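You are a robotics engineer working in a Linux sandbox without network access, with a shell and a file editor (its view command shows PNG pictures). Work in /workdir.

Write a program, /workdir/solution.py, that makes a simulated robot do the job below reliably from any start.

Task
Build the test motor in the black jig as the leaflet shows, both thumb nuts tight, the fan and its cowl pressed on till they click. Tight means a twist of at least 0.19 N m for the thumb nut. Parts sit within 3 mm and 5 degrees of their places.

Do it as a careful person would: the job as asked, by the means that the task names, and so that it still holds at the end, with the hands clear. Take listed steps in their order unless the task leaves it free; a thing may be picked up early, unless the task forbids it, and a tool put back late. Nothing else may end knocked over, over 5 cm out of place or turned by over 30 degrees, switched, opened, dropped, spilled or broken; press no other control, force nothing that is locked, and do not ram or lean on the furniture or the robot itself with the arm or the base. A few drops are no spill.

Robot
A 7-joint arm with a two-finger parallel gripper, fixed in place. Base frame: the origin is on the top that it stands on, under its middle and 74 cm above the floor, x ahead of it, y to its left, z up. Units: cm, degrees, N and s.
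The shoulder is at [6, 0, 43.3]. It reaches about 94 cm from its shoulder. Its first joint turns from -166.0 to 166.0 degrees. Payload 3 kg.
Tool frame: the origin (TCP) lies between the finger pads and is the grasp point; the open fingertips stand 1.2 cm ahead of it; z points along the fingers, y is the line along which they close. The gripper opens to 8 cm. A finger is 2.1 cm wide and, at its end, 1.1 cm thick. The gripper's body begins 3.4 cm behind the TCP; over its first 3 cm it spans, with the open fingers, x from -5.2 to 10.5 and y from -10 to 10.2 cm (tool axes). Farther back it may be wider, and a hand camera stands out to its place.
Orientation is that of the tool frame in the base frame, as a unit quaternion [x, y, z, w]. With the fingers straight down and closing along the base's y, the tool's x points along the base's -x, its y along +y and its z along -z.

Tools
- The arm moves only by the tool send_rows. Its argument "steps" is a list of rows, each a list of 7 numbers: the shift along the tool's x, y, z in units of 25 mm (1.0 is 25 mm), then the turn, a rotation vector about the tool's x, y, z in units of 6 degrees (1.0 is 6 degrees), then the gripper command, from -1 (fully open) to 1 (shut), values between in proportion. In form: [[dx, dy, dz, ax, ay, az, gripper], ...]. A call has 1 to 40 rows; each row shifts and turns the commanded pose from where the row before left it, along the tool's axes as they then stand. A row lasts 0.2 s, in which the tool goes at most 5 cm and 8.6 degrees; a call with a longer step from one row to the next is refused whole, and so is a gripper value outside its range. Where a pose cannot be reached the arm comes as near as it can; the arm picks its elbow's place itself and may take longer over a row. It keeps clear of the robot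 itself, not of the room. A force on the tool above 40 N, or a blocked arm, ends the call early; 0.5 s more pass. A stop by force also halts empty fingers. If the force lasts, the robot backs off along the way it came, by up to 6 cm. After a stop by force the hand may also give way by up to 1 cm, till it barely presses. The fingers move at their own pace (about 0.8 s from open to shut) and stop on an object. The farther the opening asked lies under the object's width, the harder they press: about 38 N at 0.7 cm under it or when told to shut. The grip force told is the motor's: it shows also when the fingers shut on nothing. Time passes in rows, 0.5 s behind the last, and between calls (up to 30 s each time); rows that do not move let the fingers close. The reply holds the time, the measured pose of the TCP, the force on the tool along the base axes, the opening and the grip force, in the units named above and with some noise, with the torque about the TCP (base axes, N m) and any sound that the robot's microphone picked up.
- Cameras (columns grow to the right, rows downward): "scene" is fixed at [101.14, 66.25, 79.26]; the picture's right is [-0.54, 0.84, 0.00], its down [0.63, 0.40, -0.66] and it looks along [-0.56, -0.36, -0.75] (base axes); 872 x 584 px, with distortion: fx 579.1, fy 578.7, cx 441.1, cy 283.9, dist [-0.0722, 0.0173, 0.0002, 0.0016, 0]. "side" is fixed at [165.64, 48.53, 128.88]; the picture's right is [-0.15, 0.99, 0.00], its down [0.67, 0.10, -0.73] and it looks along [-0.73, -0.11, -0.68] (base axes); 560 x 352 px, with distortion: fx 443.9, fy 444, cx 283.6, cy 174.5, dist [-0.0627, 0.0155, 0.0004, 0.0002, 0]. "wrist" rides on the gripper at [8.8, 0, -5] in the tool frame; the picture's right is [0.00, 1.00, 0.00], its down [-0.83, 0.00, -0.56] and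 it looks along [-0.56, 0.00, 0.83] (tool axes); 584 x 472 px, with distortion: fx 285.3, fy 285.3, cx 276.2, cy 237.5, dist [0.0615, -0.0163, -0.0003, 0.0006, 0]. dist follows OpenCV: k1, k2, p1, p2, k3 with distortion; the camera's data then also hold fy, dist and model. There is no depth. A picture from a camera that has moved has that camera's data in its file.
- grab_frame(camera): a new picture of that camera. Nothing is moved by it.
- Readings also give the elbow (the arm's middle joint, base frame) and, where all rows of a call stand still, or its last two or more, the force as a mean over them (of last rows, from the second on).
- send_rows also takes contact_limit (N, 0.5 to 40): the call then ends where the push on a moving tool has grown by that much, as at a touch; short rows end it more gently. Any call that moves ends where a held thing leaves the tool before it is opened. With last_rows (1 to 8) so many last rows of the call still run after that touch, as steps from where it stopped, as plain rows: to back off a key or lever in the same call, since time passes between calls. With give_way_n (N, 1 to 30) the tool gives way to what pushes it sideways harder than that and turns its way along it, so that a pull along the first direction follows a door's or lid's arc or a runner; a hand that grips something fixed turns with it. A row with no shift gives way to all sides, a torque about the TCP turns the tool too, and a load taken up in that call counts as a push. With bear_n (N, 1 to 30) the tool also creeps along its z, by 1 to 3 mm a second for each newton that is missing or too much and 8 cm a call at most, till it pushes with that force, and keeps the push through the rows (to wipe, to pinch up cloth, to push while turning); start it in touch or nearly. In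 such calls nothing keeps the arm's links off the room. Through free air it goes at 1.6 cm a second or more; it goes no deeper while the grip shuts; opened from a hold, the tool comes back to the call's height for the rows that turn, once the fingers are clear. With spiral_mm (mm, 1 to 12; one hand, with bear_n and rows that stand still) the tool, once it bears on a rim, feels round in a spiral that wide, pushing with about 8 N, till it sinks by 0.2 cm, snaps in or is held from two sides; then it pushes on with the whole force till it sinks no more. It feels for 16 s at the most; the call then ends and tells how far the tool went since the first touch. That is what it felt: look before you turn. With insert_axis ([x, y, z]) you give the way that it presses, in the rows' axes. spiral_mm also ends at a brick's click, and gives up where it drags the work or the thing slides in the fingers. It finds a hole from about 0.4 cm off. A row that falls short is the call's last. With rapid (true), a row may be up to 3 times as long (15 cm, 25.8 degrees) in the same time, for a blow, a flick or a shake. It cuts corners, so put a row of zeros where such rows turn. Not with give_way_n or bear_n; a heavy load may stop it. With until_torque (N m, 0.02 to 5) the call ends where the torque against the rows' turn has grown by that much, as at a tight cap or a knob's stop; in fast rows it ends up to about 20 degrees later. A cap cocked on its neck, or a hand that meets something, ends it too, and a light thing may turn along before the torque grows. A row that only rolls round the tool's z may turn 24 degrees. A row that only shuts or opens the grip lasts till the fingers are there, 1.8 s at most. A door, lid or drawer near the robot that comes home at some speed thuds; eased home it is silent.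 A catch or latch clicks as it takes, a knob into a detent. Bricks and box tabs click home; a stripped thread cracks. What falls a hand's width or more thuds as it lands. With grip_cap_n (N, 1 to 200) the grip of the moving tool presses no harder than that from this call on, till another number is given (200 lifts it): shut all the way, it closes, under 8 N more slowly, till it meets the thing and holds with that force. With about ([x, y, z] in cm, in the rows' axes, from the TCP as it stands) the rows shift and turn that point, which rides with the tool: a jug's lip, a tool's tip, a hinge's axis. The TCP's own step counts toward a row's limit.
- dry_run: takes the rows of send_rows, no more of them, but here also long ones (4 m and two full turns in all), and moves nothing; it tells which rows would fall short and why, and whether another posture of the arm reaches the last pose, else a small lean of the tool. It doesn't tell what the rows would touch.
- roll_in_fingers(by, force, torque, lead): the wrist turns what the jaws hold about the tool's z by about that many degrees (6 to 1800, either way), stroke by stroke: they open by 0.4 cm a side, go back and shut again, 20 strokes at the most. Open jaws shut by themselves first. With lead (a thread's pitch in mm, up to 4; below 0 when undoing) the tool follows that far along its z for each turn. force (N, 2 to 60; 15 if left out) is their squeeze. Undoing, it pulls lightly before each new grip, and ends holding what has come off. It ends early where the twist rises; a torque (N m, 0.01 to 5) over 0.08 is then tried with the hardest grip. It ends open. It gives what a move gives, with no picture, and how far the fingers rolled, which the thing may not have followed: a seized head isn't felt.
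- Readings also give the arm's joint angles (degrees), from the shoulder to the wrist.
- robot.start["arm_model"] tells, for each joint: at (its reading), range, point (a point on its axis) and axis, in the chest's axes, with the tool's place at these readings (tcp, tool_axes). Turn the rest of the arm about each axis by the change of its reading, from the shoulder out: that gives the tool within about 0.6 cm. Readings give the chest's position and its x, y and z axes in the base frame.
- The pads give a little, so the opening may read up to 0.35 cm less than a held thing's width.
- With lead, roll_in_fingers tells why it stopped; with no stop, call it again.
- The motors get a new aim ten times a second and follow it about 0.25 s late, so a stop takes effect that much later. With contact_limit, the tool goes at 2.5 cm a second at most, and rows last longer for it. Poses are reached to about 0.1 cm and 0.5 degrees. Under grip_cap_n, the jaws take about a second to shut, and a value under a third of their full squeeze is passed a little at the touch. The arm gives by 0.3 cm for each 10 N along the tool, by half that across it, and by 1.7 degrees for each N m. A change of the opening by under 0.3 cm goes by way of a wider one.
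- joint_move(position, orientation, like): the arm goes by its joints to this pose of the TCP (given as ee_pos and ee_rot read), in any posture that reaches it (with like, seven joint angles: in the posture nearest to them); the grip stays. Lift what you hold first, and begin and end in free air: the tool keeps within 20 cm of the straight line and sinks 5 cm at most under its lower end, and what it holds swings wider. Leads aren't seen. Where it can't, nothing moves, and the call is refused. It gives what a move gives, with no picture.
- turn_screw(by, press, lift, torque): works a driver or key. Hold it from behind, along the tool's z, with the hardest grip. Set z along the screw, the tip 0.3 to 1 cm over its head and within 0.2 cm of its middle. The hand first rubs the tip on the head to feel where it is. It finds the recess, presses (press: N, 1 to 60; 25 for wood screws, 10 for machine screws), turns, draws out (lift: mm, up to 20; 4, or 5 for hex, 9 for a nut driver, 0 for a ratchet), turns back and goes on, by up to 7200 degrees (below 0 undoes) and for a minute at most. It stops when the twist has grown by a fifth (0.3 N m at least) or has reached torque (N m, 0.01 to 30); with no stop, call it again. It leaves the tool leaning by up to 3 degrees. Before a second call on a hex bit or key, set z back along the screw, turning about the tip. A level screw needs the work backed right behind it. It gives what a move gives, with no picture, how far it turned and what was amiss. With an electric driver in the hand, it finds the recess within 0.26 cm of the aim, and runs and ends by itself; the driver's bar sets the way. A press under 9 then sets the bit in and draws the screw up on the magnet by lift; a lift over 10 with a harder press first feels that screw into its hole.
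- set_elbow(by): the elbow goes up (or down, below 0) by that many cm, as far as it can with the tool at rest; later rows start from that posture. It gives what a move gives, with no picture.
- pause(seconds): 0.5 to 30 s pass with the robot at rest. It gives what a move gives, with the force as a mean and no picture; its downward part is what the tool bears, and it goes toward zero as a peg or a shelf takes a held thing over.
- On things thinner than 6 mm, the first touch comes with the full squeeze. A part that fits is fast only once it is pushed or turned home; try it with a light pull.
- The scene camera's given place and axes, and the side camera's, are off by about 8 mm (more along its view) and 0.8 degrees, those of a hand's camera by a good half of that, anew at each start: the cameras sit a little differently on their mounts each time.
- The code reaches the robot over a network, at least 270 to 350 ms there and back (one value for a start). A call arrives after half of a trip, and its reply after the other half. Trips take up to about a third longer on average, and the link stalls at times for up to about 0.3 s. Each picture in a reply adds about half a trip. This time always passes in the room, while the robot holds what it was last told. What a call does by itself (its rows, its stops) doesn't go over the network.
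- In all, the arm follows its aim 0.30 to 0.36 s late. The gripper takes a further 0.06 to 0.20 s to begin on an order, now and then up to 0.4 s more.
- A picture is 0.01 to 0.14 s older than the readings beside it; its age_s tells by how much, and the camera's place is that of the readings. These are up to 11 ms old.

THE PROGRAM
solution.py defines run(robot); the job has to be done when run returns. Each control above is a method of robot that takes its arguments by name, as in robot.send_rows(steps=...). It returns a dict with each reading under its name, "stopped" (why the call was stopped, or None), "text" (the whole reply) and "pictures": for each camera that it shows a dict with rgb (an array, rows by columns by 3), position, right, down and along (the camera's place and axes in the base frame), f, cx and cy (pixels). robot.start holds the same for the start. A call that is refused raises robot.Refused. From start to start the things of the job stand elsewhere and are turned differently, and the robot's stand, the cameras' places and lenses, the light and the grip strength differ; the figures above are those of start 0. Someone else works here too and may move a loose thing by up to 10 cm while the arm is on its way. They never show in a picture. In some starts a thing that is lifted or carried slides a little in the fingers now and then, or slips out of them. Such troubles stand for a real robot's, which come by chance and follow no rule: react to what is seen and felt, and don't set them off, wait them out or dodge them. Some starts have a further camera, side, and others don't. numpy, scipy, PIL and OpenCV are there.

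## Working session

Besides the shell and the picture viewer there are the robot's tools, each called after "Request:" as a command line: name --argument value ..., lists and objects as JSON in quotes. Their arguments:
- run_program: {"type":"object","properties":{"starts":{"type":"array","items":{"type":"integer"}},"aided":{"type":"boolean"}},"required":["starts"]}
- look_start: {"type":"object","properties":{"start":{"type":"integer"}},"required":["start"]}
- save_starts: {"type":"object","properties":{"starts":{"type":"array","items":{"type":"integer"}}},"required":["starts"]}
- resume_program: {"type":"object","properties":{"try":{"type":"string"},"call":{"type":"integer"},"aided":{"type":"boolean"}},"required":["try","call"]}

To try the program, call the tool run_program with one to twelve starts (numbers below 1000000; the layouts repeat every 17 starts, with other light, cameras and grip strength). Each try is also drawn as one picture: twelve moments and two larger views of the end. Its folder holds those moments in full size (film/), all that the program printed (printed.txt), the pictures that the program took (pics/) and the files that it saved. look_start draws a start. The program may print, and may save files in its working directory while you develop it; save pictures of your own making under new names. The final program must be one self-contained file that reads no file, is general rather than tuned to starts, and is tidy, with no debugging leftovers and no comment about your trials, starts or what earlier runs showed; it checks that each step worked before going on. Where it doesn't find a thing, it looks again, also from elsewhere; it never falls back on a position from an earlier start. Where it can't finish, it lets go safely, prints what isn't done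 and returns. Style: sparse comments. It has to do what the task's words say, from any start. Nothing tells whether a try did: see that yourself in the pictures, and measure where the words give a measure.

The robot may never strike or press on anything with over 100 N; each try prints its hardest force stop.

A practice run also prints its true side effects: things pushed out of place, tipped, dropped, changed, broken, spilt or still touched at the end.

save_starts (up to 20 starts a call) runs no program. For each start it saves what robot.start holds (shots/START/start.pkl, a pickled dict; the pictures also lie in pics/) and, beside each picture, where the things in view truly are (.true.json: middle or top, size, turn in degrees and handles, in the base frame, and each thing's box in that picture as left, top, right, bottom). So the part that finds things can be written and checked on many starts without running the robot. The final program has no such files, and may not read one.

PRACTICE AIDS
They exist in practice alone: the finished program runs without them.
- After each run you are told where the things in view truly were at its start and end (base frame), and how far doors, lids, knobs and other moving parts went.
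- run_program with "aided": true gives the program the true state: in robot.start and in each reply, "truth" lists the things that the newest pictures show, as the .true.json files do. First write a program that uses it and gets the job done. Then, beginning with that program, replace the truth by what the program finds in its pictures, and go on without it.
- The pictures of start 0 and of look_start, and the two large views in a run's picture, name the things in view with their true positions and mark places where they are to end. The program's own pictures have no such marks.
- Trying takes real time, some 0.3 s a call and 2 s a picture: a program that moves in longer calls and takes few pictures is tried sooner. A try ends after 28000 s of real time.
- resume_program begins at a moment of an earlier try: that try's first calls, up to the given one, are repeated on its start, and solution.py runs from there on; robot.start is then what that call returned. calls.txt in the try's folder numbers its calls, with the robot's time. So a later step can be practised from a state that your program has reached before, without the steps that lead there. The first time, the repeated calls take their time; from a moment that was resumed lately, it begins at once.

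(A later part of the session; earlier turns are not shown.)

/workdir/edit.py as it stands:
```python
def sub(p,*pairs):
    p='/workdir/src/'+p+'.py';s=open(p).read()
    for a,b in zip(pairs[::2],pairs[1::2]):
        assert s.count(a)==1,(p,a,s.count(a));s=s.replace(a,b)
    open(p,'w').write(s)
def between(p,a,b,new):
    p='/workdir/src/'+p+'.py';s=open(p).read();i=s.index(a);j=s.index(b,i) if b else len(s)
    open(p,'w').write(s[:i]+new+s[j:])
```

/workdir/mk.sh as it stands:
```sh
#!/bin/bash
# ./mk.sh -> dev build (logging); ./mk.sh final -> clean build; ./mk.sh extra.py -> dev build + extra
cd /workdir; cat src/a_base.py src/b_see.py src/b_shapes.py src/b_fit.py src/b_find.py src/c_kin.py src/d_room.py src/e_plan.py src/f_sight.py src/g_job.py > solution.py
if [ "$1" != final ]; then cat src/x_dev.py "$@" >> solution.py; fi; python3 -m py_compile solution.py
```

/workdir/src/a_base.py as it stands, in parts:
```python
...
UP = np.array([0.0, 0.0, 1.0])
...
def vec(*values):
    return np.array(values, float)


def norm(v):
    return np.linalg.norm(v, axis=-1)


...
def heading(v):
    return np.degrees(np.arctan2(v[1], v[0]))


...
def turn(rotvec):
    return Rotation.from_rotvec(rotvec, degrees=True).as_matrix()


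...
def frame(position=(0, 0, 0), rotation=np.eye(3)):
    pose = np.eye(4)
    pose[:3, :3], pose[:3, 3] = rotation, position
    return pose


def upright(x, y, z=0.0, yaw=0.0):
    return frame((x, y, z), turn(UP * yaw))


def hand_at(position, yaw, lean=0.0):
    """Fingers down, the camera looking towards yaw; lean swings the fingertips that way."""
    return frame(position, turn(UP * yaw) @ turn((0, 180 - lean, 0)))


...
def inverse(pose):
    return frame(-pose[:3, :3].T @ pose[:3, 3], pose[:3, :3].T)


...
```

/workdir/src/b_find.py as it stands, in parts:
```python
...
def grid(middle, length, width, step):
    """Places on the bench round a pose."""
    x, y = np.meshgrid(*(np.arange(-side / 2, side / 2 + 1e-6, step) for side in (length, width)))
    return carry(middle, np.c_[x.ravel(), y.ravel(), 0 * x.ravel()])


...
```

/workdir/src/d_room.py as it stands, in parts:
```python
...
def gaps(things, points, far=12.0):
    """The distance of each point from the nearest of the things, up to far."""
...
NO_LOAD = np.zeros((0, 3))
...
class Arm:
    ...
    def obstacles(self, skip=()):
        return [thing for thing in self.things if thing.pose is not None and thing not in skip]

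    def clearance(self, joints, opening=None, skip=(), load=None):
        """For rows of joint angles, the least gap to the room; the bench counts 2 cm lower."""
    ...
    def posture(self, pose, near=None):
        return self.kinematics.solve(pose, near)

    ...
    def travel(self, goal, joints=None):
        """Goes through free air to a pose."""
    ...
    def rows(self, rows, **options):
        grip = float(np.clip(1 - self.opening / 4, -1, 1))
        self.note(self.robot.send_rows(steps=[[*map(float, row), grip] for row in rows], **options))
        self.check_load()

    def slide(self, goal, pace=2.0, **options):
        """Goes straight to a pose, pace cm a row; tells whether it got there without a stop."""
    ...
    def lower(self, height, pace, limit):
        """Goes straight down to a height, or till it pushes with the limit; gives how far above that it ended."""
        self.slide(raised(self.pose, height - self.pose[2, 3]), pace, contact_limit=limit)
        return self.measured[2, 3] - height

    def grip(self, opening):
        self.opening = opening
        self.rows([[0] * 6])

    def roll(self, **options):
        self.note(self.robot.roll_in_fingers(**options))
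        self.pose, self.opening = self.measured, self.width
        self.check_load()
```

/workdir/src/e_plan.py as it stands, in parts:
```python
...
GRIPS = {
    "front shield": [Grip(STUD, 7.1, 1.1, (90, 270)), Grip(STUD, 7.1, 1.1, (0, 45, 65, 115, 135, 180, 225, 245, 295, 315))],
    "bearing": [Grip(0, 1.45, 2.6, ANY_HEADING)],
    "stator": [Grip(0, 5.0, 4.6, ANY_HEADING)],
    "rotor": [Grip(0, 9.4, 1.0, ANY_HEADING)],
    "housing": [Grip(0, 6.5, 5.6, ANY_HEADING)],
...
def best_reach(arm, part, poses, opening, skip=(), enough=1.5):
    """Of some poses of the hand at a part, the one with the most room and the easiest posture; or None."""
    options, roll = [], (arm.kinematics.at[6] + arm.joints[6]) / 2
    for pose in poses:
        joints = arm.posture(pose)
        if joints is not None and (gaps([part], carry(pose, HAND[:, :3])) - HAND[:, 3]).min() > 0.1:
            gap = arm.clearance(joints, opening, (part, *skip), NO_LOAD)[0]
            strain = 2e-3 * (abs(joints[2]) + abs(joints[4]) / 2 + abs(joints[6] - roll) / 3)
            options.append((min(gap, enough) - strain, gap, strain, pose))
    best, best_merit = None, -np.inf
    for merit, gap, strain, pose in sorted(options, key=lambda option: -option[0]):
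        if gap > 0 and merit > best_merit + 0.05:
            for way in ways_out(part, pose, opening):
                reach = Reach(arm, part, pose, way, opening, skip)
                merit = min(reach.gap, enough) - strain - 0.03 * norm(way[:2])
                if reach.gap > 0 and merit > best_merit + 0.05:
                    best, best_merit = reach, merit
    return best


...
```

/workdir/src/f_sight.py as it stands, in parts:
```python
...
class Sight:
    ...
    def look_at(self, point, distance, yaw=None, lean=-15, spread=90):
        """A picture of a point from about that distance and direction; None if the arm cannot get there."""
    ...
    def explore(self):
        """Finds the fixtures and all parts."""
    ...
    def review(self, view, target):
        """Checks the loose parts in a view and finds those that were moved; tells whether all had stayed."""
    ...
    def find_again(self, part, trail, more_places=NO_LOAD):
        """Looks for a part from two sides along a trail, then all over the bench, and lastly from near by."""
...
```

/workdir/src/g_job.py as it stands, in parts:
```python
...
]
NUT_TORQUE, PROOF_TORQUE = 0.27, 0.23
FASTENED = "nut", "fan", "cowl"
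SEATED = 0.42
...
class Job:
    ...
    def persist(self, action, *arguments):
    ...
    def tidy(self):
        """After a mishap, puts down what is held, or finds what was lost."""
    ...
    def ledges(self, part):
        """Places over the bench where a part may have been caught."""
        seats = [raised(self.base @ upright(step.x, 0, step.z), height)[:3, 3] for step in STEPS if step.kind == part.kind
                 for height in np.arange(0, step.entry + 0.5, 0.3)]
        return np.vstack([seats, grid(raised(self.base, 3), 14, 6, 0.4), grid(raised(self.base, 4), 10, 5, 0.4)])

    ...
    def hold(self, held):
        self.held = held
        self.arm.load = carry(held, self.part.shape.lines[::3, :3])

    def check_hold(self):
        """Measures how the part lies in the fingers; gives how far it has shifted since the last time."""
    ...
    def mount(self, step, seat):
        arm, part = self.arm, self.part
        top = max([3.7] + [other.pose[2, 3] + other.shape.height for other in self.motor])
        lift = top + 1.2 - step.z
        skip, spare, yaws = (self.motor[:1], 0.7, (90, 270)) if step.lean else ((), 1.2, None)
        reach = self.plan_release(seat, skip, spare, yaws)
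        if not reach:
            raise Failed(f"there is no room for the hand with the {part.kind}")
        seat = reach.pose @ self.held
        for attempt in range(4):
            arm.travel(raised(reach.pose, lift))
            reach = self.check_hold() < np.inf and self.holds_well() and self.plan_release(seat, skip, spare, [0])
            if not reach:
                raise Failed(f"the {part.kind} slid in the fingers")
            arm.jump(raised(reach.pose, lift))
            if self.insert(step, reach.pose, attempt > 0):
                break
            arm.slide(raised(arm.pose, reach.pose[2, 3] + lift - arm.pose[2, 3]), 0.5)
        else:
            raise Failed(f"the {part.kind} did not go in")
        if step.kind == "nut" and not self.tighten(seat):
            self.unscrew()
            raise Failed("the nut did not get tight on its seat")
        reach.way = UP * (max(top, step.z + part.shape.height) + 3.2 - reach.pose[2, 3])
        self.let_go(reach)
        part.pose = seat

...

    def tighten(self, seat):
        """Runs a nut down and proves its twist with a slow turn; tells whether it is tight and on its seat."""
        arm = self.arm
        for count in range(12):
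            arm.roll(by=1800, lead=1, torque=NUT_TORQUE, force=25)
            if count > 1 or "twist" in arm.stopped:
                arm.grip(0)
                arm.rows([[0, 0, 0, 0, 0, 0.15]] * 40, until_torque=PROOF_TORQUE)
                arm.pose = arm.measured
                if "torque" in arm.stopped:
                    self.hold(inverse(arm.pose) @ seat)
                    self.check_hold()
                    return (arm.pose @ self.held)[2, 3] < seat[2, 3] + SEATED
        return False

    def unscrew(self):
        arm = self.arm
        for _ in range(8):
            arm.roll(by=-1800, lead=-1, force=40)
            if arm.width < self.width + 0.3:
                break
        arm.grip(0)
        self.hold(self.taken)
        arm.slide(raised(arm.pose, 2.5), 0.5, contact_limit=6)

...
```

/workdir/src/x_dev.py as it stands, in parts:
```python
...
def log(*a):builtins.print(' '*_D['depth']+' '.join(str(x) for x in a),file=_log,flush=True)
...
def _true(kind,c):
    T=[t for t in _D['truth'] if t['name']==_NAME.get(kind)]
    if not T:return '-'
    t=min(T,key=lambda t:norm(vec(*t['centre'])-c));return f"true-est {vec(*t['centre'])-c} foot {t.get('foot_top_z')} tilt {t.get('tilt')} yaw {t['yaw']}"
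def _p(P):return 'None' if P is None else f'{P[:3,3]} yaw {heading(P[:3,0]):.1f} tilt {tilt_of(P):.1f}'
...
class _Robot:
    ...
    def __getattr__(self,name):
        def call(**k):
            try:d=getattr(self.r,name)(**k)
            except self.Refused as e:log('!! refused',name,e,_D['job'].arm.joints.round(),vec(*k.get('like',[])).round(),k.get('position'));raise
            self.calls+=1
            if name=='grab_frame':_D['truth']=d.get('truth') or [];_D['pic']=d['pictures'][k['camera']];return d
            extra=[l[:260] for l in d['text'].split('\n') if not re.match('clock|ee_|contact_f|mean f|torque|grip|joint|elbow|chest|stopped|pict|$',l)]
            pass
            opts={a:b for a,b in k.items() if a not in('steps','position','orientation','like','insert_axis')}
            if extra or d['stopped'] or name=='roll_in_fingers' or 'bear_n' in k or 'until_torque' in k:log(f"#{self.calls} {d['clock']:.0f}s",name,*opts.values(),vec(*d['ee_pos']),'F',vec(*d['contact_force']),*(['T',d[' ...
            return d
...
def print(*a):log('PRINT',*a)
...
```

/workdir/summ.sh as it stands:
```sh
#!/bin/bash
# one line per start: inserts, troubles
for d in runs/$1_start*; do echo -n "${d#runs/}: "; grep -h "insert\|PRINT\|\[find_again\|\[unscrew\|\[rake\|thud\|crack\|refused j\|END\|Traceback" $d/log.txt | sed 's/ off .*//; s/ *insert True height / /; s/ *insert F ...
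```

Request:
resume_program --try "022_start24" --call 349 --aided true

```text
start 24: the program ran to its end; ended at 1115 s after 77 calls; force stops 0; side effects: none; picture: runs/023_start24/film.png
truly, at the start (base frame, cm): front end shield middle [78.5, 9.8, 4.7], turned 151.0 degrees; ball bearing middle [85.2, -3.5, 0.6], turned 4.0 degrees; wound stator middle [76.9, -3.8, 2.5], turned -29.0 degrees; motor rotor middle [62.1, -10.1, 5.7], turned 164.0 degrees; ball bearing middle [62.7, -19.6, 0.6], turned -174.0 degrees; housing ring middle [67.0, -26.3, 3.1], turned -94.0 degrees; rear end shield middle [32.3, -5.9, 0.8], turned 19.0 degrees; thumb nut middle [15.3, 3.9, 1.5], turned -5.0 degrees; thumb nut middle [28.0, 8.3, 1.5], turned -68.0 degrees; cooling fan middle [34.1, 5.8, 1.0], turned -84.0 degrees; fan cowl middle [27.9, -24.5, 1.5], turned 19.0 degrees
truly, at the end (base frame, cm): front end shield middle [48.1, 5.7, 2.8], turned -165.0 degrees; ball bearing middle [47.5, 7.8, 2.8], turned 20.0 degrees; wound stator middle [48.1, 5.4, 2.7], turned 15.0 degrees; motor rotor middle [48.2, 5.3, 2.8], turned -165.0 degrees; ball bearing middle [48.9, 2.6, 2.8], turned 15.0 degrees; housing ring middle [48.2, 5.1, 2.8], turned 16.0 degrees; rear end shield middle [47.3, 8.6, 2.8], turned -165.0 degrees; thumb nut middle [18.5, 9.2, 1.5], turned -7.0 degrees; thumb nut middle [42.4, 9.3, 1.7], turned 14.0 degrees; cooling fan middle [34.1, 5.8, 1.0], turned -84.0 degrees; fan cowl middle [27.9, -24.5, 1.5], turned 19.0 degrees; leaflet middle [62.7, -42.2, 13.3], turned -178.0 degrees
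124.5 27.3 [-47.4, 23.7, 55.3, 135.9, 118.3, -13.4, 95.8] 12:0.17 14:-0.06 15:-0.18 16:-0.11 18:-0.17 20:-0.20 21:-0.23 22:-0.18 24:-0.24 26:-0.21 27:-0.25 28:-0.23 30:-0.15 32:-0.14 33:-0.15 34:-0.17 36:-0.13 38:-0.15 39:-0.14 40:-0.06 42:-0.01 44:0.12 45:0.15 46:0.14 48:0.11 50:0.07 51:0.01 52:-0.00 54:-0.00 56:-0.04 57:0.02 58:-0.02 60:-0.03 62:0.02 63:0.01 64:-0.00 66:-0.01 68:-0.01 69:0.03 70:-0.01 72:-0.01 74:-0.00 75:-0.00 76:0.01 78:0.01 80:-0.01 81:0.02 82:-0.02 84:-0.01 86:0.01 87:0.01 88:0.02 90:-0.01 92:-0.01 93:-0.03 94:-0.02 96:0.02 98:-0.00 99:0.02 100:0.02 102:0.02 104:0.02 105:0.04 106:-0.00 108:-0.02 110:-0.02 111:-0.00 112:0.02 114:-0.00 116:-0.00 117:-0.00 118:-0.01 120:0.01 122:-0.02 123:0.03 124:-0.04
```

View /workdir/runs/023_start24/film.png

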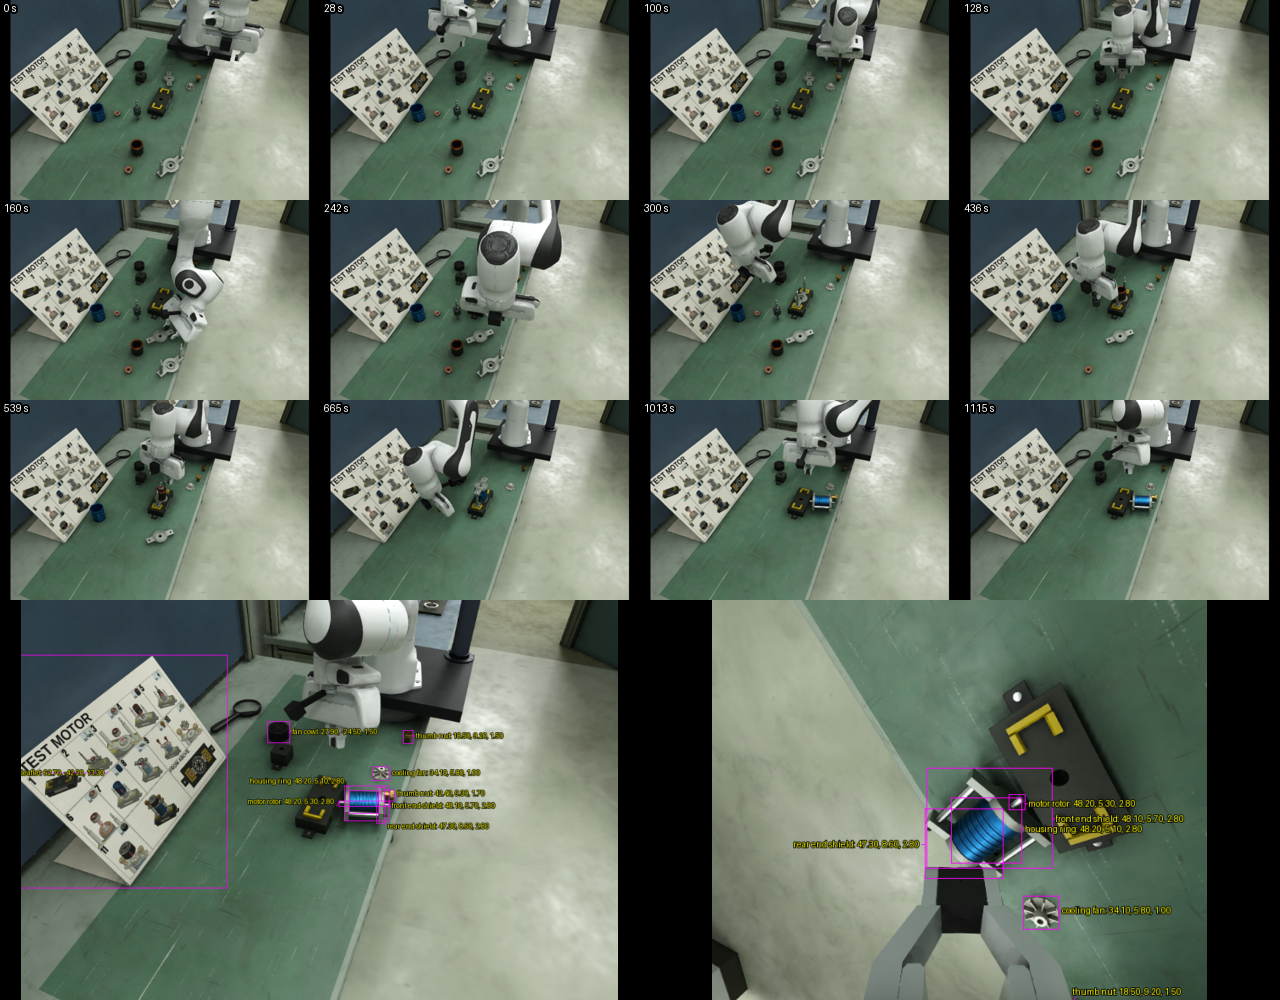

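```bash
cd /workdir && ls runs/023_start24 runs/023_start24/film; tail -3 runs/023_start24/calls.txt; head -3 runs/023_start24/calls.txt; wc -l runs/023_start24/calls.txt; cut -c1-200 runs/023_start24/printed.txt
```

```text
runs/023_start24:
calls.txt
film
film.png
printed.txt
solution.py

runs/023_start24/film:
00_0s.png
01_28s.png
02_100s.png
03_128s.png
04_160s.png
05_242s.png
06_300s.png
07_436s.png
08_539s.png
09_665s.png
10_1013s.png
11_1115s.png
424 1109.2 s send_rows
425 1111.8 s send_rows
426 1114.4 s send_rows
1 0.6 s grab_frame
2 8.2 s joint_move
3 8.4 s grab_frame
426 runs/023_start24/calls.txt
124.5 27.3 [-47.4, 23.7, 55.3, 135.9, 118.3, -13.4, 95.8] 12:0.17 14:-0.06 15:-0.18 16:-0.11 18:-0.17 20:-0.20 21:-0.23 22:-0.18 24:-0.24 26:-0.21 27:-0.25 28:-0.23 30:-0.15 32:-0.14 33:-0.15 34:-0.17
```

```bash
cd /workdir && cat > solution.py <<'EOF'
import numpy as np
def run(robot):
    d=robot.send_rows(steps=[[0,0,0,0,0,0,1]]*2);p0=np.array(d['ee_pos']);print(p0,d['joint angles'],d['gripper_force'])
    a=0
    for i in range(26):
        step=1.5
        d=robot.send_rows(steps=[[0,0,0,0,0,step/6/2,1]]*2+[[0,0,0,0,0,0,1]]*3)
        a+=step;e=np.array(d['ee_pos'])-p0
        print(f"{a:.1f} T{d['torque'][2]:.2f}",e.round(2),np.round(d['contact_force']),np.round(d['joint angles'])[[2,4,5,6]],d['stopped'] or '',d.get('heard',''))
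        if np.linalg.norm(e)>.5 or 'out of reach' in d['text']:break
EOF
```

```text
(no output)
```

Request:
resume_program --try "022_start24" --call 349 --aided true

```text
start 24: the program ran to its end; ended at 963 s after 26 calls; force stops 0; side effects: tm nut1 is still touched; picture: runs/024_start24/film.png
truly, at the start (base frame, cm): front end shield middle [78.5, 9.8, 4.7], turned 151.0 degrees; ball bearing middle [85.2, -3.5, 0.6], turned 4.0 degrees; wound stator middle [76.9, -3.8, 2.5], turned -29.0 degrees; motor rotor middle [62.1, -10.1, 5.7], turned 164.0 degrees; ball bearing middle [62.7, -19.6, 0.6], turned -174.0 degrees; housing ring middle [67.0, -26.3, 3.1], turned -94.0 degrees; rear end shield middle [32.3, -5.9, 0.8], turned 19.0 degrees; thumb nut middle [15.3, 3.9, 1.5], turned -5.0 degrees; thumb nut middle [28.0, 8.3, 1.5], turned -68.0 degrees; cooling fan middle [34.1, 5.8, 1.0], turned -84.0 degrees; fan cowl middle [27.9, -24.5, 1.5], turned 19.0 degrees
truly, at the end (base frame, cm): front end shield middle [50.3, -3.9, 8.0], turned 179.0 degrees; ball bearing middle [50.4, -3.8, 10.1], turned 104.0 degrees; motor rotor middle [50.2, -3.9, 7.6], turned 166.0 degrees; housing ring middle [50.3, -3.9, 7.4], turned -74.0 degrees; rear end shield middle [50.5, -3.9, 11.0], turned 179.0 degrees; thumb nut middle [18.5, 9.2, 1.5], turned -7.0 degrees; thumb nut middle [46.0, -3.7, 13.2], turned 94.0 degrees; cooling fan middle [34.1, 5.8, 1.0], turned -84.0 degrees; fan cowl middle [27.9, -24.5, 1.5], turned 19.0 degrees; leaflet middle [62.7, -42.2, 13.3], turned -178.0 degrees
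[45.53 -3.95 14.58] [30.6, 18.4, -28.3, 152.6, 36.9, 14.7, 117.0] 35.3
1.5 T0.08 [-0.01  0.    0.  ] [-0. -1.  0.] [-30.  39.  15. 116.]  
3.0 T0.13 [-0.02  0.    0.  ] [0. 1. 1.] [-34.  44.  16. 115.]  
4.5 T0.14 [-0.01  0.    0.  ] [-1.  0.  0.] [-36.  46.  17. 114.]  
6.0 T0.21 [-0.03  0.    0.01] [-0. -1. -0.] [-40.  50.  19. 113.]  
7.5 T0.21 [-0.02 -0.01  0.01] [-0.  0.  1.] [-43.  52.  20. 113.]  
9.0 T0.23 [-0.02  0.    0.01] [ 1. -0.  0.] [-44.  54.  21. 113.]  
10.5 T0.27 [-0.02  0.    0.01] [-0. -1. -1.] [-46.  56.  22. 114.]  
12.0 T0.18 [-0.01  0.    0.  ] [ 0.  1. -1.] [-46.  56.  22. 115.]  
13.5 T0.29 [0.   0.   0.01] [ 1. -1. -1.] [-49.  60.  24. 114.]  
15.0 T0.22 [0.   0.   0.01] [-0.  0. -0.] [-49.  60.  24. 116.]  
16.5 T0.26 [0.   0.   0.01] [-0. -0. -0.] [-49.  60.  24. 117.]  
18.0 T0.26 [ 0.   -0.01  0.01] [-0. -0.  0.] [-52.  62.  26. 117.]  
19.5 T0.22 [ 0.01 -0.01  0.01] [1. 0. 0.] [-52.  62.  26. 118.]  
21.0 T0.21 [ 0.   -0.01  0.01] [-2. -1.  0.] [-54.  65.  28. 118.]  
22.5 T0.19 [ 0.   -0.01  0.01] [0. 0. 0.] [-57.  68.  30. 118.]  
24.0 T0.16 [ 0.01 -0.02  0.01] [-0. -0.  1.] [-60.  71.  33. 118.]  
25.5 T0.16 [ 0.   -0.02  0.01] [-0.  0.  0.] [-62.  74.  37. 118.]  
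27.0 T0.11 [-0.01 -0.01  0.01] [-0. -0. -0.] [-66.  78.  42. 119.]  
28.5 T0.10 [-0.02 -0.02  0.02] [-1. -1.  1.] [-70.  84.  51. 118.]  
30.0 T0.06 [-0.05 -0.02  0.01] [-1. -1. -1.] [-73.  89.  62. 119.]  
31.5 T-0.01 [ 0.04 -0.02  0.01] [-2. -2. -2.] [-73.  89.  60. 118.]  
33.0 T-0.04 [0.11 0.1  0.03] [-3. -3. -3.] [-73.  89.  59. 119.]  
34.5 T-0.08 [0.21 0.09 0.3 ] [-5. -4. -2.] [-73.  88.  58. 119.]  
36.0 T-0.04 [0.34 0.11 0.29] [-5. -2. -2.] [-73.  89.  58. 119.]  
37.5 T-0.10 [0.57 0.25 0.53] [-4. -2. -2.] [-73.  88.  57. 120.]
```

```bash
cd /workdir && cat > e4.py <<'EOF'
from edit import *
between('g_job','    def tighten(self, seat):','    def unscrew(','''    def tighten(self, reach, seat):
        """Runs a nut down and proves its twist with a slow turn; tells whether it is tight and on its seat."""
        arm = self.arm
        for count in range(12):
            arm.roll(by=1800, lead=1, torque=NUT_TORQUE, force=25)
            due = count > 1 or "twist" in arm.stopped
            self.unwind(reach)
            if due:
                arm.grip(0)
                arm.rows([[0, 0, 0, 0, 0, 0.15]] * 40, until_torque=PROOF_TORQUE)
                arm.pose = arm.measured
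                if "torque" in arm.stopped:
                    self.hold(inverse(arm.pose) @ seat)
                    self.check_hold()
                    return (arm.pose @ self.held)[2, 3] < seat[2, 3] + SEATED
        return False

    def unwind(self, reach):
        """Turns the open fingers back round the nut, so that the wrist has room for the next turn."""
        arm = self.arm
        arm.grip(reach.opening + 0.4)
        arm.slide(arm.pose @ upright(0, 0, 0, np.clip(reach.joints[0][6] - arm.joints[6], -170, 170)), contact_limit=5)
        arm.pose = arm.measured
        arm.slide(reach.pose, 0.3, contact_limit=5)

''')
sub('g_job','self.tighten(seat)','self.tighten(reach, seat)','NUT_TORQUE, PROOF_TORQUE = 0.27, 0.23','NUT_TORQUE, PROOF_TORQUE = 0.27, 0.24')
sub('e_plan','(arm.kinematics.at[6] + arm.joints[6]) / 2','(arm.kinematics.low[6] + arm.kinematics.high[6]) / 2')
sub('x_dev',"*(['T',d['torque']] if 'torque' in str(k) else [])","*(['T',d['torque'][2],'J',vec(*d['joint angles'])[[2,4,5,6]].round()] if 'torque' in str(k) else [])")
EOF
python3 e4.py; cat > drop.py <<'EOF'
def _drop(job,kind,lean,h):
    arm=job.arm
    job.persist(job.fetch,kind,GRIPS[kind][0],0);part=job.part
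    B=job.base;places=grid(B@upright(0,8),70,14,2.0);sp=gaps(arm.obstacles(),places+UP,25.0)-.8*np.maximum(abs(norm(places)-56)-12,0)
    c=places[sp.argmax()]
    for yaw in heading(B[:3,0])+vec(0,180,90,270,45,225):
        P=hand_at(c+UP*(h+GRIPS[kind][0].z),yaw,0)
        P=frame(P[:3,3],P[:3,:3]@turn(lean))
        q=arm.posture(P)
        if q is not None and arm.clearance(q)[0]>1:break
    arm.travel(P);arm.load=NO_LOAD;job.part=None;arm.opening=8;arm.rows([[0]*6]*8)
    log('DROPPED',kind,lean,h,'at',c)
    part.pose=None
    try:
        job.sight.find_again(part,[c],job.ledges(part))
        for _ in range(4):
            if part.standing:break
            job.persist(job.bring_out,part,GRIPS[kind][0],0)
        job.sight.review(job.sight.look_at(part.middle,28),part)
        log('RESULT',kind,_p(part.pose),_true(kind,part.middle))
    except Failed as e:
        log('RESULT',kind,'FAILED',e)
        if job.part:arm.load=NO_LOAD;arm.lower(0,.5,3);arm.grip(8);job.part=None
        if part.pose is None:job.parts.remove(part);arm.things.remove(part)
def _build(self):
    self.sight.explore();self.base=self.sight.bench
    key=round(self.base[1,3])
    for a in PLANS.get(key,PLANS[0]):
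        try:_drop(self,*a)
        except Failed as e:log('RESULT',a,'SETUP FAILED',e)
Job.build=_build
_persist0=Job.persist
def _persist1(self,action,*a):
    for left in(1,0):
        try:self.tidy();return action(*a)
        except Failed as e:
            log('PRINT again',e)
            if not left:raise
Job.persist=_persist1
EOF
cat > plans.py <<'EOF'
K=['rotor','front shield','stator','housing','bearing','rear shield','fan','cowl','nut']
PLANS={0:[(k,(0,0,0),12) for k in K], 31:[(k,(0,0,0),12) for k in K], 16:[(k,(0,55,0),5) for k in K], 4:[(k,(50,0,0),6) for k in K], -1:[(k,(0,-30,0),12) for k in K]}
EOF
./mk.sh drop.py plans.py
```

```text
(no output)
```

Request:
run_program --starts '[1,3,6,10]' --aided true

```text
start 1: the program ran to its end; ended at 1271 s after 605 calls; force stops 0; side effects: none; picture: runs/025_start1/film.png
truly, at the start (base frame, cm): front end shield middle [44.8, 24.9, 4.7], turned 11.0 degrees; ball bearing middle [77.1, 9.7, 0.6], turned 117.0 degrees; wound stator middle [83.5, 28.5, 2.5], turned -19.0 degrees; motor rotor middle [33.3, 7.4, 5.7], turned -26.0 degrees; ball bearing middle [66.2, 28.1, 0.6], turned 92.0 degrees; housing ring middle [86.1, 12.8, 3.1], turned 167.0 degrees; rear end shield middle [62.3, 5.6, 0.8], turned 12.0 degrees; thumb nut middle [23.0, 6.8, 1.5], turned 12.0 degrees; thumb nut middle [34.4, 13.5, 1.5], turned 173.0 degrees; cooling fan middle [17.0, 0.6, 1.0], turned -121.0 degrees; fan cowl middle [29.5, 26.4, 1.5], turned -95.0 degrees; leaflet middle [67.3, -16.5, 13.3], turned 170.0 degrees
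truly, at the end (base frame, cm): front end shield middle [43.7, 0.2, 5.1], turned -65.0 degrees; ball bearing middle [67.0, 22.6, 0.6], turned 32.0 degrees; wound stator middle [47.4, 5.7, 2.3], turned 94.0 degrees; motor rotor middle [70.2, 25.8, 1.6], turned -1.0 degrees; ball bearing middle [66.2, 28.1, 0.6], turned 92.0 degrees; housing ring middle [51.1, -0.1, 2.8], turned 80.0 degrees; rear end shield middle [28.0, 22.1, 0.8], turned 0.0 degrees; thumb nut middle [60.0, 5.9, 1.5], turned 2.0 degrees; thumb nut middle [65.9, 7.9, 1.5], turned -119.0 degrees; cooling fan middle [52.7, 6.0, 1.0], turned -142.0 degrees; fan cowl middle [65.3, 18.1, 1.5], turned 83.0 degrees; leaflet middle [67.3, -16.8, 13.3], turned 171.0 degrees

start 3: the program ran to its end; ended at 1403 s after 623 calls; force stops 1, the hardest at 40 N; side effects: none; picture: runs/025_start3/film.png
truly, at the start (base frame, cm): front end shield middle [28.5, -2.7, 4.7], turned -79.0 degrees; ball bearing middle [37.5, -10.5, 0.6], turned 139.0 degrees; wound stator middle [41.9, -4.5, 2.5], turned 180.0 degrees; motor rotor middle [59.6, -11.1, 5.7], turned 75.0 degrees; ball bearing middle [59.6, 25.4, 0.6], turned -4.0 degrees; housing ring middle [45.3, 18.2, 3.1], turned -171.0 degrees; rear end shield middle [74.7, 24.5, 0.8], turned -178.0 degrees; thumb nut middle [90.1, 2.5, 1.5], turned -109.0 degrees; thumb nut middle [50.6, -3.5, 1.5], turned 158.0 degrees; cooling fan middle [72.3, 13.7, 1.0], turned 147.0 degrees; fan cowl middle [69.7, 5.4, 1.5], turned 1.0 degrees; leaflet middle [30.5, 34.4, 13.3], turned 3.0 degrees
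truly, at the end (base frame, cm): front end shield middle [28.5, -2.7, 4.7], turned -79.0 degrees; ball bearing middle [36.1, 14.1, 0.6], turned -159.0 degrees; wound stator middle [66.3, 7.3, 2.3], turned 9.0 degrees; motor rotor middle [62.4, -1.7, 1.6], turned 124.0 degrees; ball bearing middle [59.6, 25.4, 0.6], turned -4.0 degrees; housing ring middle [52.3, 20.7, 2.8], turned 145.0 degrees; rear end shield middle [44.4, 17.5, 0.8], turned 44.0 degrees; thumb nut middle [90.1, 2.5, 1.5], turned -109.0 degrees; thumb nut middle [67.0, -2.6, 1.1], turned 114.0 degrees; cooling fan middle [62.4, 11.5, 1.0], turned -55.0 degrees; fan cowl middle [75.6, 4.8, 1.5], turned -28.0 degrees; leaflet middle [30.4, 34.8, 13.3], turned 4.0 degrees

start 6: the program ran to its end; ended at 1284 s after 572 calls; force stops 0; side effects: none; picture: runs/025_start6/film.png
truly, at the start (base frame, cm): front end shield middle [42.8, 14.8, 4.7], turned -133.0 degrees; ball bearing middle [37.7, -14.1, 0.6], turned -66.0 degrees; wound stator middle [27.5, -3.7, 2.5], turned 9.0 degrees; motor rotor middle [74.3, 8.9, 5.7], turned -15.0 degrees; ball bearing middle [49.1, -7.9, 0.6], turned 14.0 degrees; housing ring middle [31.3, 6.9, 3.1], turned -176.0 degrees; rear end shield middle [70.6, 19.4, 0.8], turned 132.0 degrees; thumb nut middle [63.5, -5.6, 1.5], turned -151.0 degrees; thumb nut middle [59.5, 3.0, 1.5], turned 23.0 degrees; cooling fan middle [72.2, -11.0, 1.0], turned -105.0 degrees; fan cowl middle [86.0, 7.9, 1.5], turned -28.0 degrees; leaflet middle [29.1, 36.9, 13.3], turned -8.0 degrees; magnifying glass middle [71.0, 35.0, 0.9], turned -15.0 degrees
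truly, at the end (base frame, cm):

start 10: the program ran to its end; ended at 955 s after 449 calls; force stops 0; side effects: none; picture: runs/025_start10/film.png
truly, at the start (base frame, cm): front end shield middle [37.7, -27.9, 4.7], turned 34.0 degrees; ball bearing middle [22.3, -41.8, 0.6], turned -124.0 degrees; wound stator middle [6.0, -28.9, 2.5], turned 61.0 degrees; motor rotor middle [46.0, -50.9, 5.7], turned 2.0 degrees; ball bearing middle [23.6, -24.7, 0.6], turned -167.0 degrees; housing ring middle [18.8, -30.2, 3.1], turned -60.0 degrees; rear end shield middle [37.0, -56.2, 0.8], turned -31.0 degrees; thumb nut middle [50.2, -58.8, 1.5], turned 148.0 degrees; thumb nut middle [45.2, -65.9, 1.5], turned 42.0 degrees; cooling fan middle [64.0, -52.6, 1.0], turned 121.0 degrees; fan cowl middle [61.7, -39.1, 1.5], turned -153.0 degrees; leaflet middle [41.0, -0.7, 13.3], turned -47.0 degrees
truly, at the end (base frame, cm): front end shield middle [45.8, -29.2, 4.7], turned 45.0 degrees; ball bearing middle [22.3, -41.8, 0.6], turned -124.0 degrees; wound stator middle [35.4, -25.5, 2.5], turned 20.0 degrees; motor rotor middle [42.0, -45.4, 1.6], turned -62.0 degrees; ball bearing middle [52.5, -38.3, 4.2], turned -121.0 degrees; housing ring middle [61.7, -39.5, 3.1], turned 136.0 degrees; rear end shield middle [37.0, -56.3, 0.8], turned -31.0 degrees; thumb nut middle [50.2, -58.8, 1.5], turned 148.0 degrees; thumb nut middle [59.9, -45.2, 1.1], turned -99.0 degrees; cooling fan middle [70.0, -69.2, 1.2], turned 122.0 degrees; fan cowl middle [61.9, -50.9, 1.5], turned -60.0 degrees; leaflet middle [41.0, -0.7, 13.3], turned -47.0 degrees
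```

```bash
cd /workdir; ls; ls runs | tail -20; wc -l src/*; cat drop.py plans.py mk.sh
```

```text
__pycache__
armstart.pkl
cal.pkl
dev.py
drop.py
e1.py
e2.py
e3.py
e4.py
edit.py
fit0.py
found.pkl
geo.py
jigs.pkl
leaf.pkl
lib0.py
main0.py
main1.py
main2.py
main3.py
main4.py
mk.sh
mont.py
mount15.pkl
pics
plans.py
runs
shots
show.py
solution.py
src
src_v1
start0
stop.py
summ.sh
t1.py
t10.py
t11.py
t12.py
t13.py
t14.py
t15.py
t16.py
t17.py
t18.py
t19.py
t2.py
t20.py
t21.py
t22.py
t23.py
t24.py
t25.py
t26.py
t27.py
t28.py
t29.py
t3.py
t30.py
t31.py
t32.py
t33.py
t34.py
t4.py
t5.py
t6.py
t7.py
t8.py
t9.py
v
worlds.pkl
020_start5
020_start8
021_start1
021_start15
021_start2
021_start4
021_start6
021_start9
022_start19
022_start20
022_start24
022_start27
022_start30
022_start33
023_start24
024_start24
025_start1
025_start10
025_start3
025_start6
   80 src/a_base.py
   61 src/b_find.py
   98 src/b_fit.py
  178 src/b_see.py
  124 src/b_shapes.py
  127 src/c_kin.py
  213 src/d_room.py
  175 src/e_plan.py
  235 src/f_sight.py
  404 src/g_job.py
   87 src/x_dev.py
 1782 total
def _drop(job,kind,lean,h):
    arm=job.arm
    job.persist(job.fetch,kind,GRIPS[kind][0],0);part=job.part
    B=job.base;places=grid(B@upright(0,8),70,14,2.0);sp=gaps(arm.obstacles(),places+UP,25.0)-.8*np.maximum(abs(norm(places)-56)-12,0)
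    c=places[sp.argmax()]
    for yaw in heading(B[:3,0])+vec(0,180,90,270,45,225):
        P=hand_at(c+UP*(h+GRIPS[kind][0].z),yaw,0)
        P=frame(P[:3,3],P[:3,:3]@turn(lean))
        q=arm.posture(P)
        if q is not None and arm.clearance(q)[0]>1:break
    arm.travel(P);arm.load=NO_LOAD;job.part=None;arm.opening=8;arm.rows([[0]*6]*8)
    log('DROPPED',kind,lean,h,'at',c)
    part.pose=None
    try:
        job.sight.find_again(part,[c],job.ledges(part))
        for _ in range(4):
            if part.standing:break
            job.persist(job.bring_out,part,GRIPS[kind][0],0)
        job.sight.review(job.sight.look_at(part.middle,28),part)
        log('RESULT',kind,_p(part.pose),_true(kind,part.middle))
    except Failed as e:
        log('RESULT',kind,'FAILED',e)
        if job.part:arm.load=NO_LOAD;arm.lower(0,.5,3);arm.grip(8);job.part=None
        if part.pose is None:job.parts.remove(part);arm.things.remove(part)
def _build(self):
    self.sight.explore();self.base=self.sight.bench
    key=round(self.base[1,3])
    for a in PLANS.get(key,PLANS[0]):
        try:_drop(self,*a)
        except Failed as e:log('RESULT',a,'SETUP FAILED',e)
Job.build=_build
_persist0=Job.persist
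def _persist1(self,action,*a):
    for left in(1,0):
        try:self.tidy();return action(*a)
        except Failed as e:
            log('PRINT again',e)
            if not left:raise
Job.persist=_persist1
K=['rotor','front shield','stator','housing','bearing','rear shield','fan','cowl','nut']
PLANS={0:[(k,(0,0,0),12) for k in K], 31:[(k,(0,0,0),12) for k in K], 16:[(k,(0,55,0),5) for k in K], 4:[(k,(50,0,0),6) for k in K], -1:[(k,(0,-30,0),12) for k in K]}
#!/bin/bash
# ./mk.sh -> dev build (logging); ./mk.sh final -> clean build; ./mk.sh extra.py -> dev build + extra
cd /workdir; cat src/a_base.py src/b_see.py src/b_shapes.py src/b_fit.py src/b_find.py src/c_kin.py src/d_room.py src/e_plan.py src/f_sight.py src/g_job.py > solution.py
if [ "$1" != final ]; then cat src/x_dev.py "$@" >> solution.py; fi; python3 -m py_compile solution.py
```

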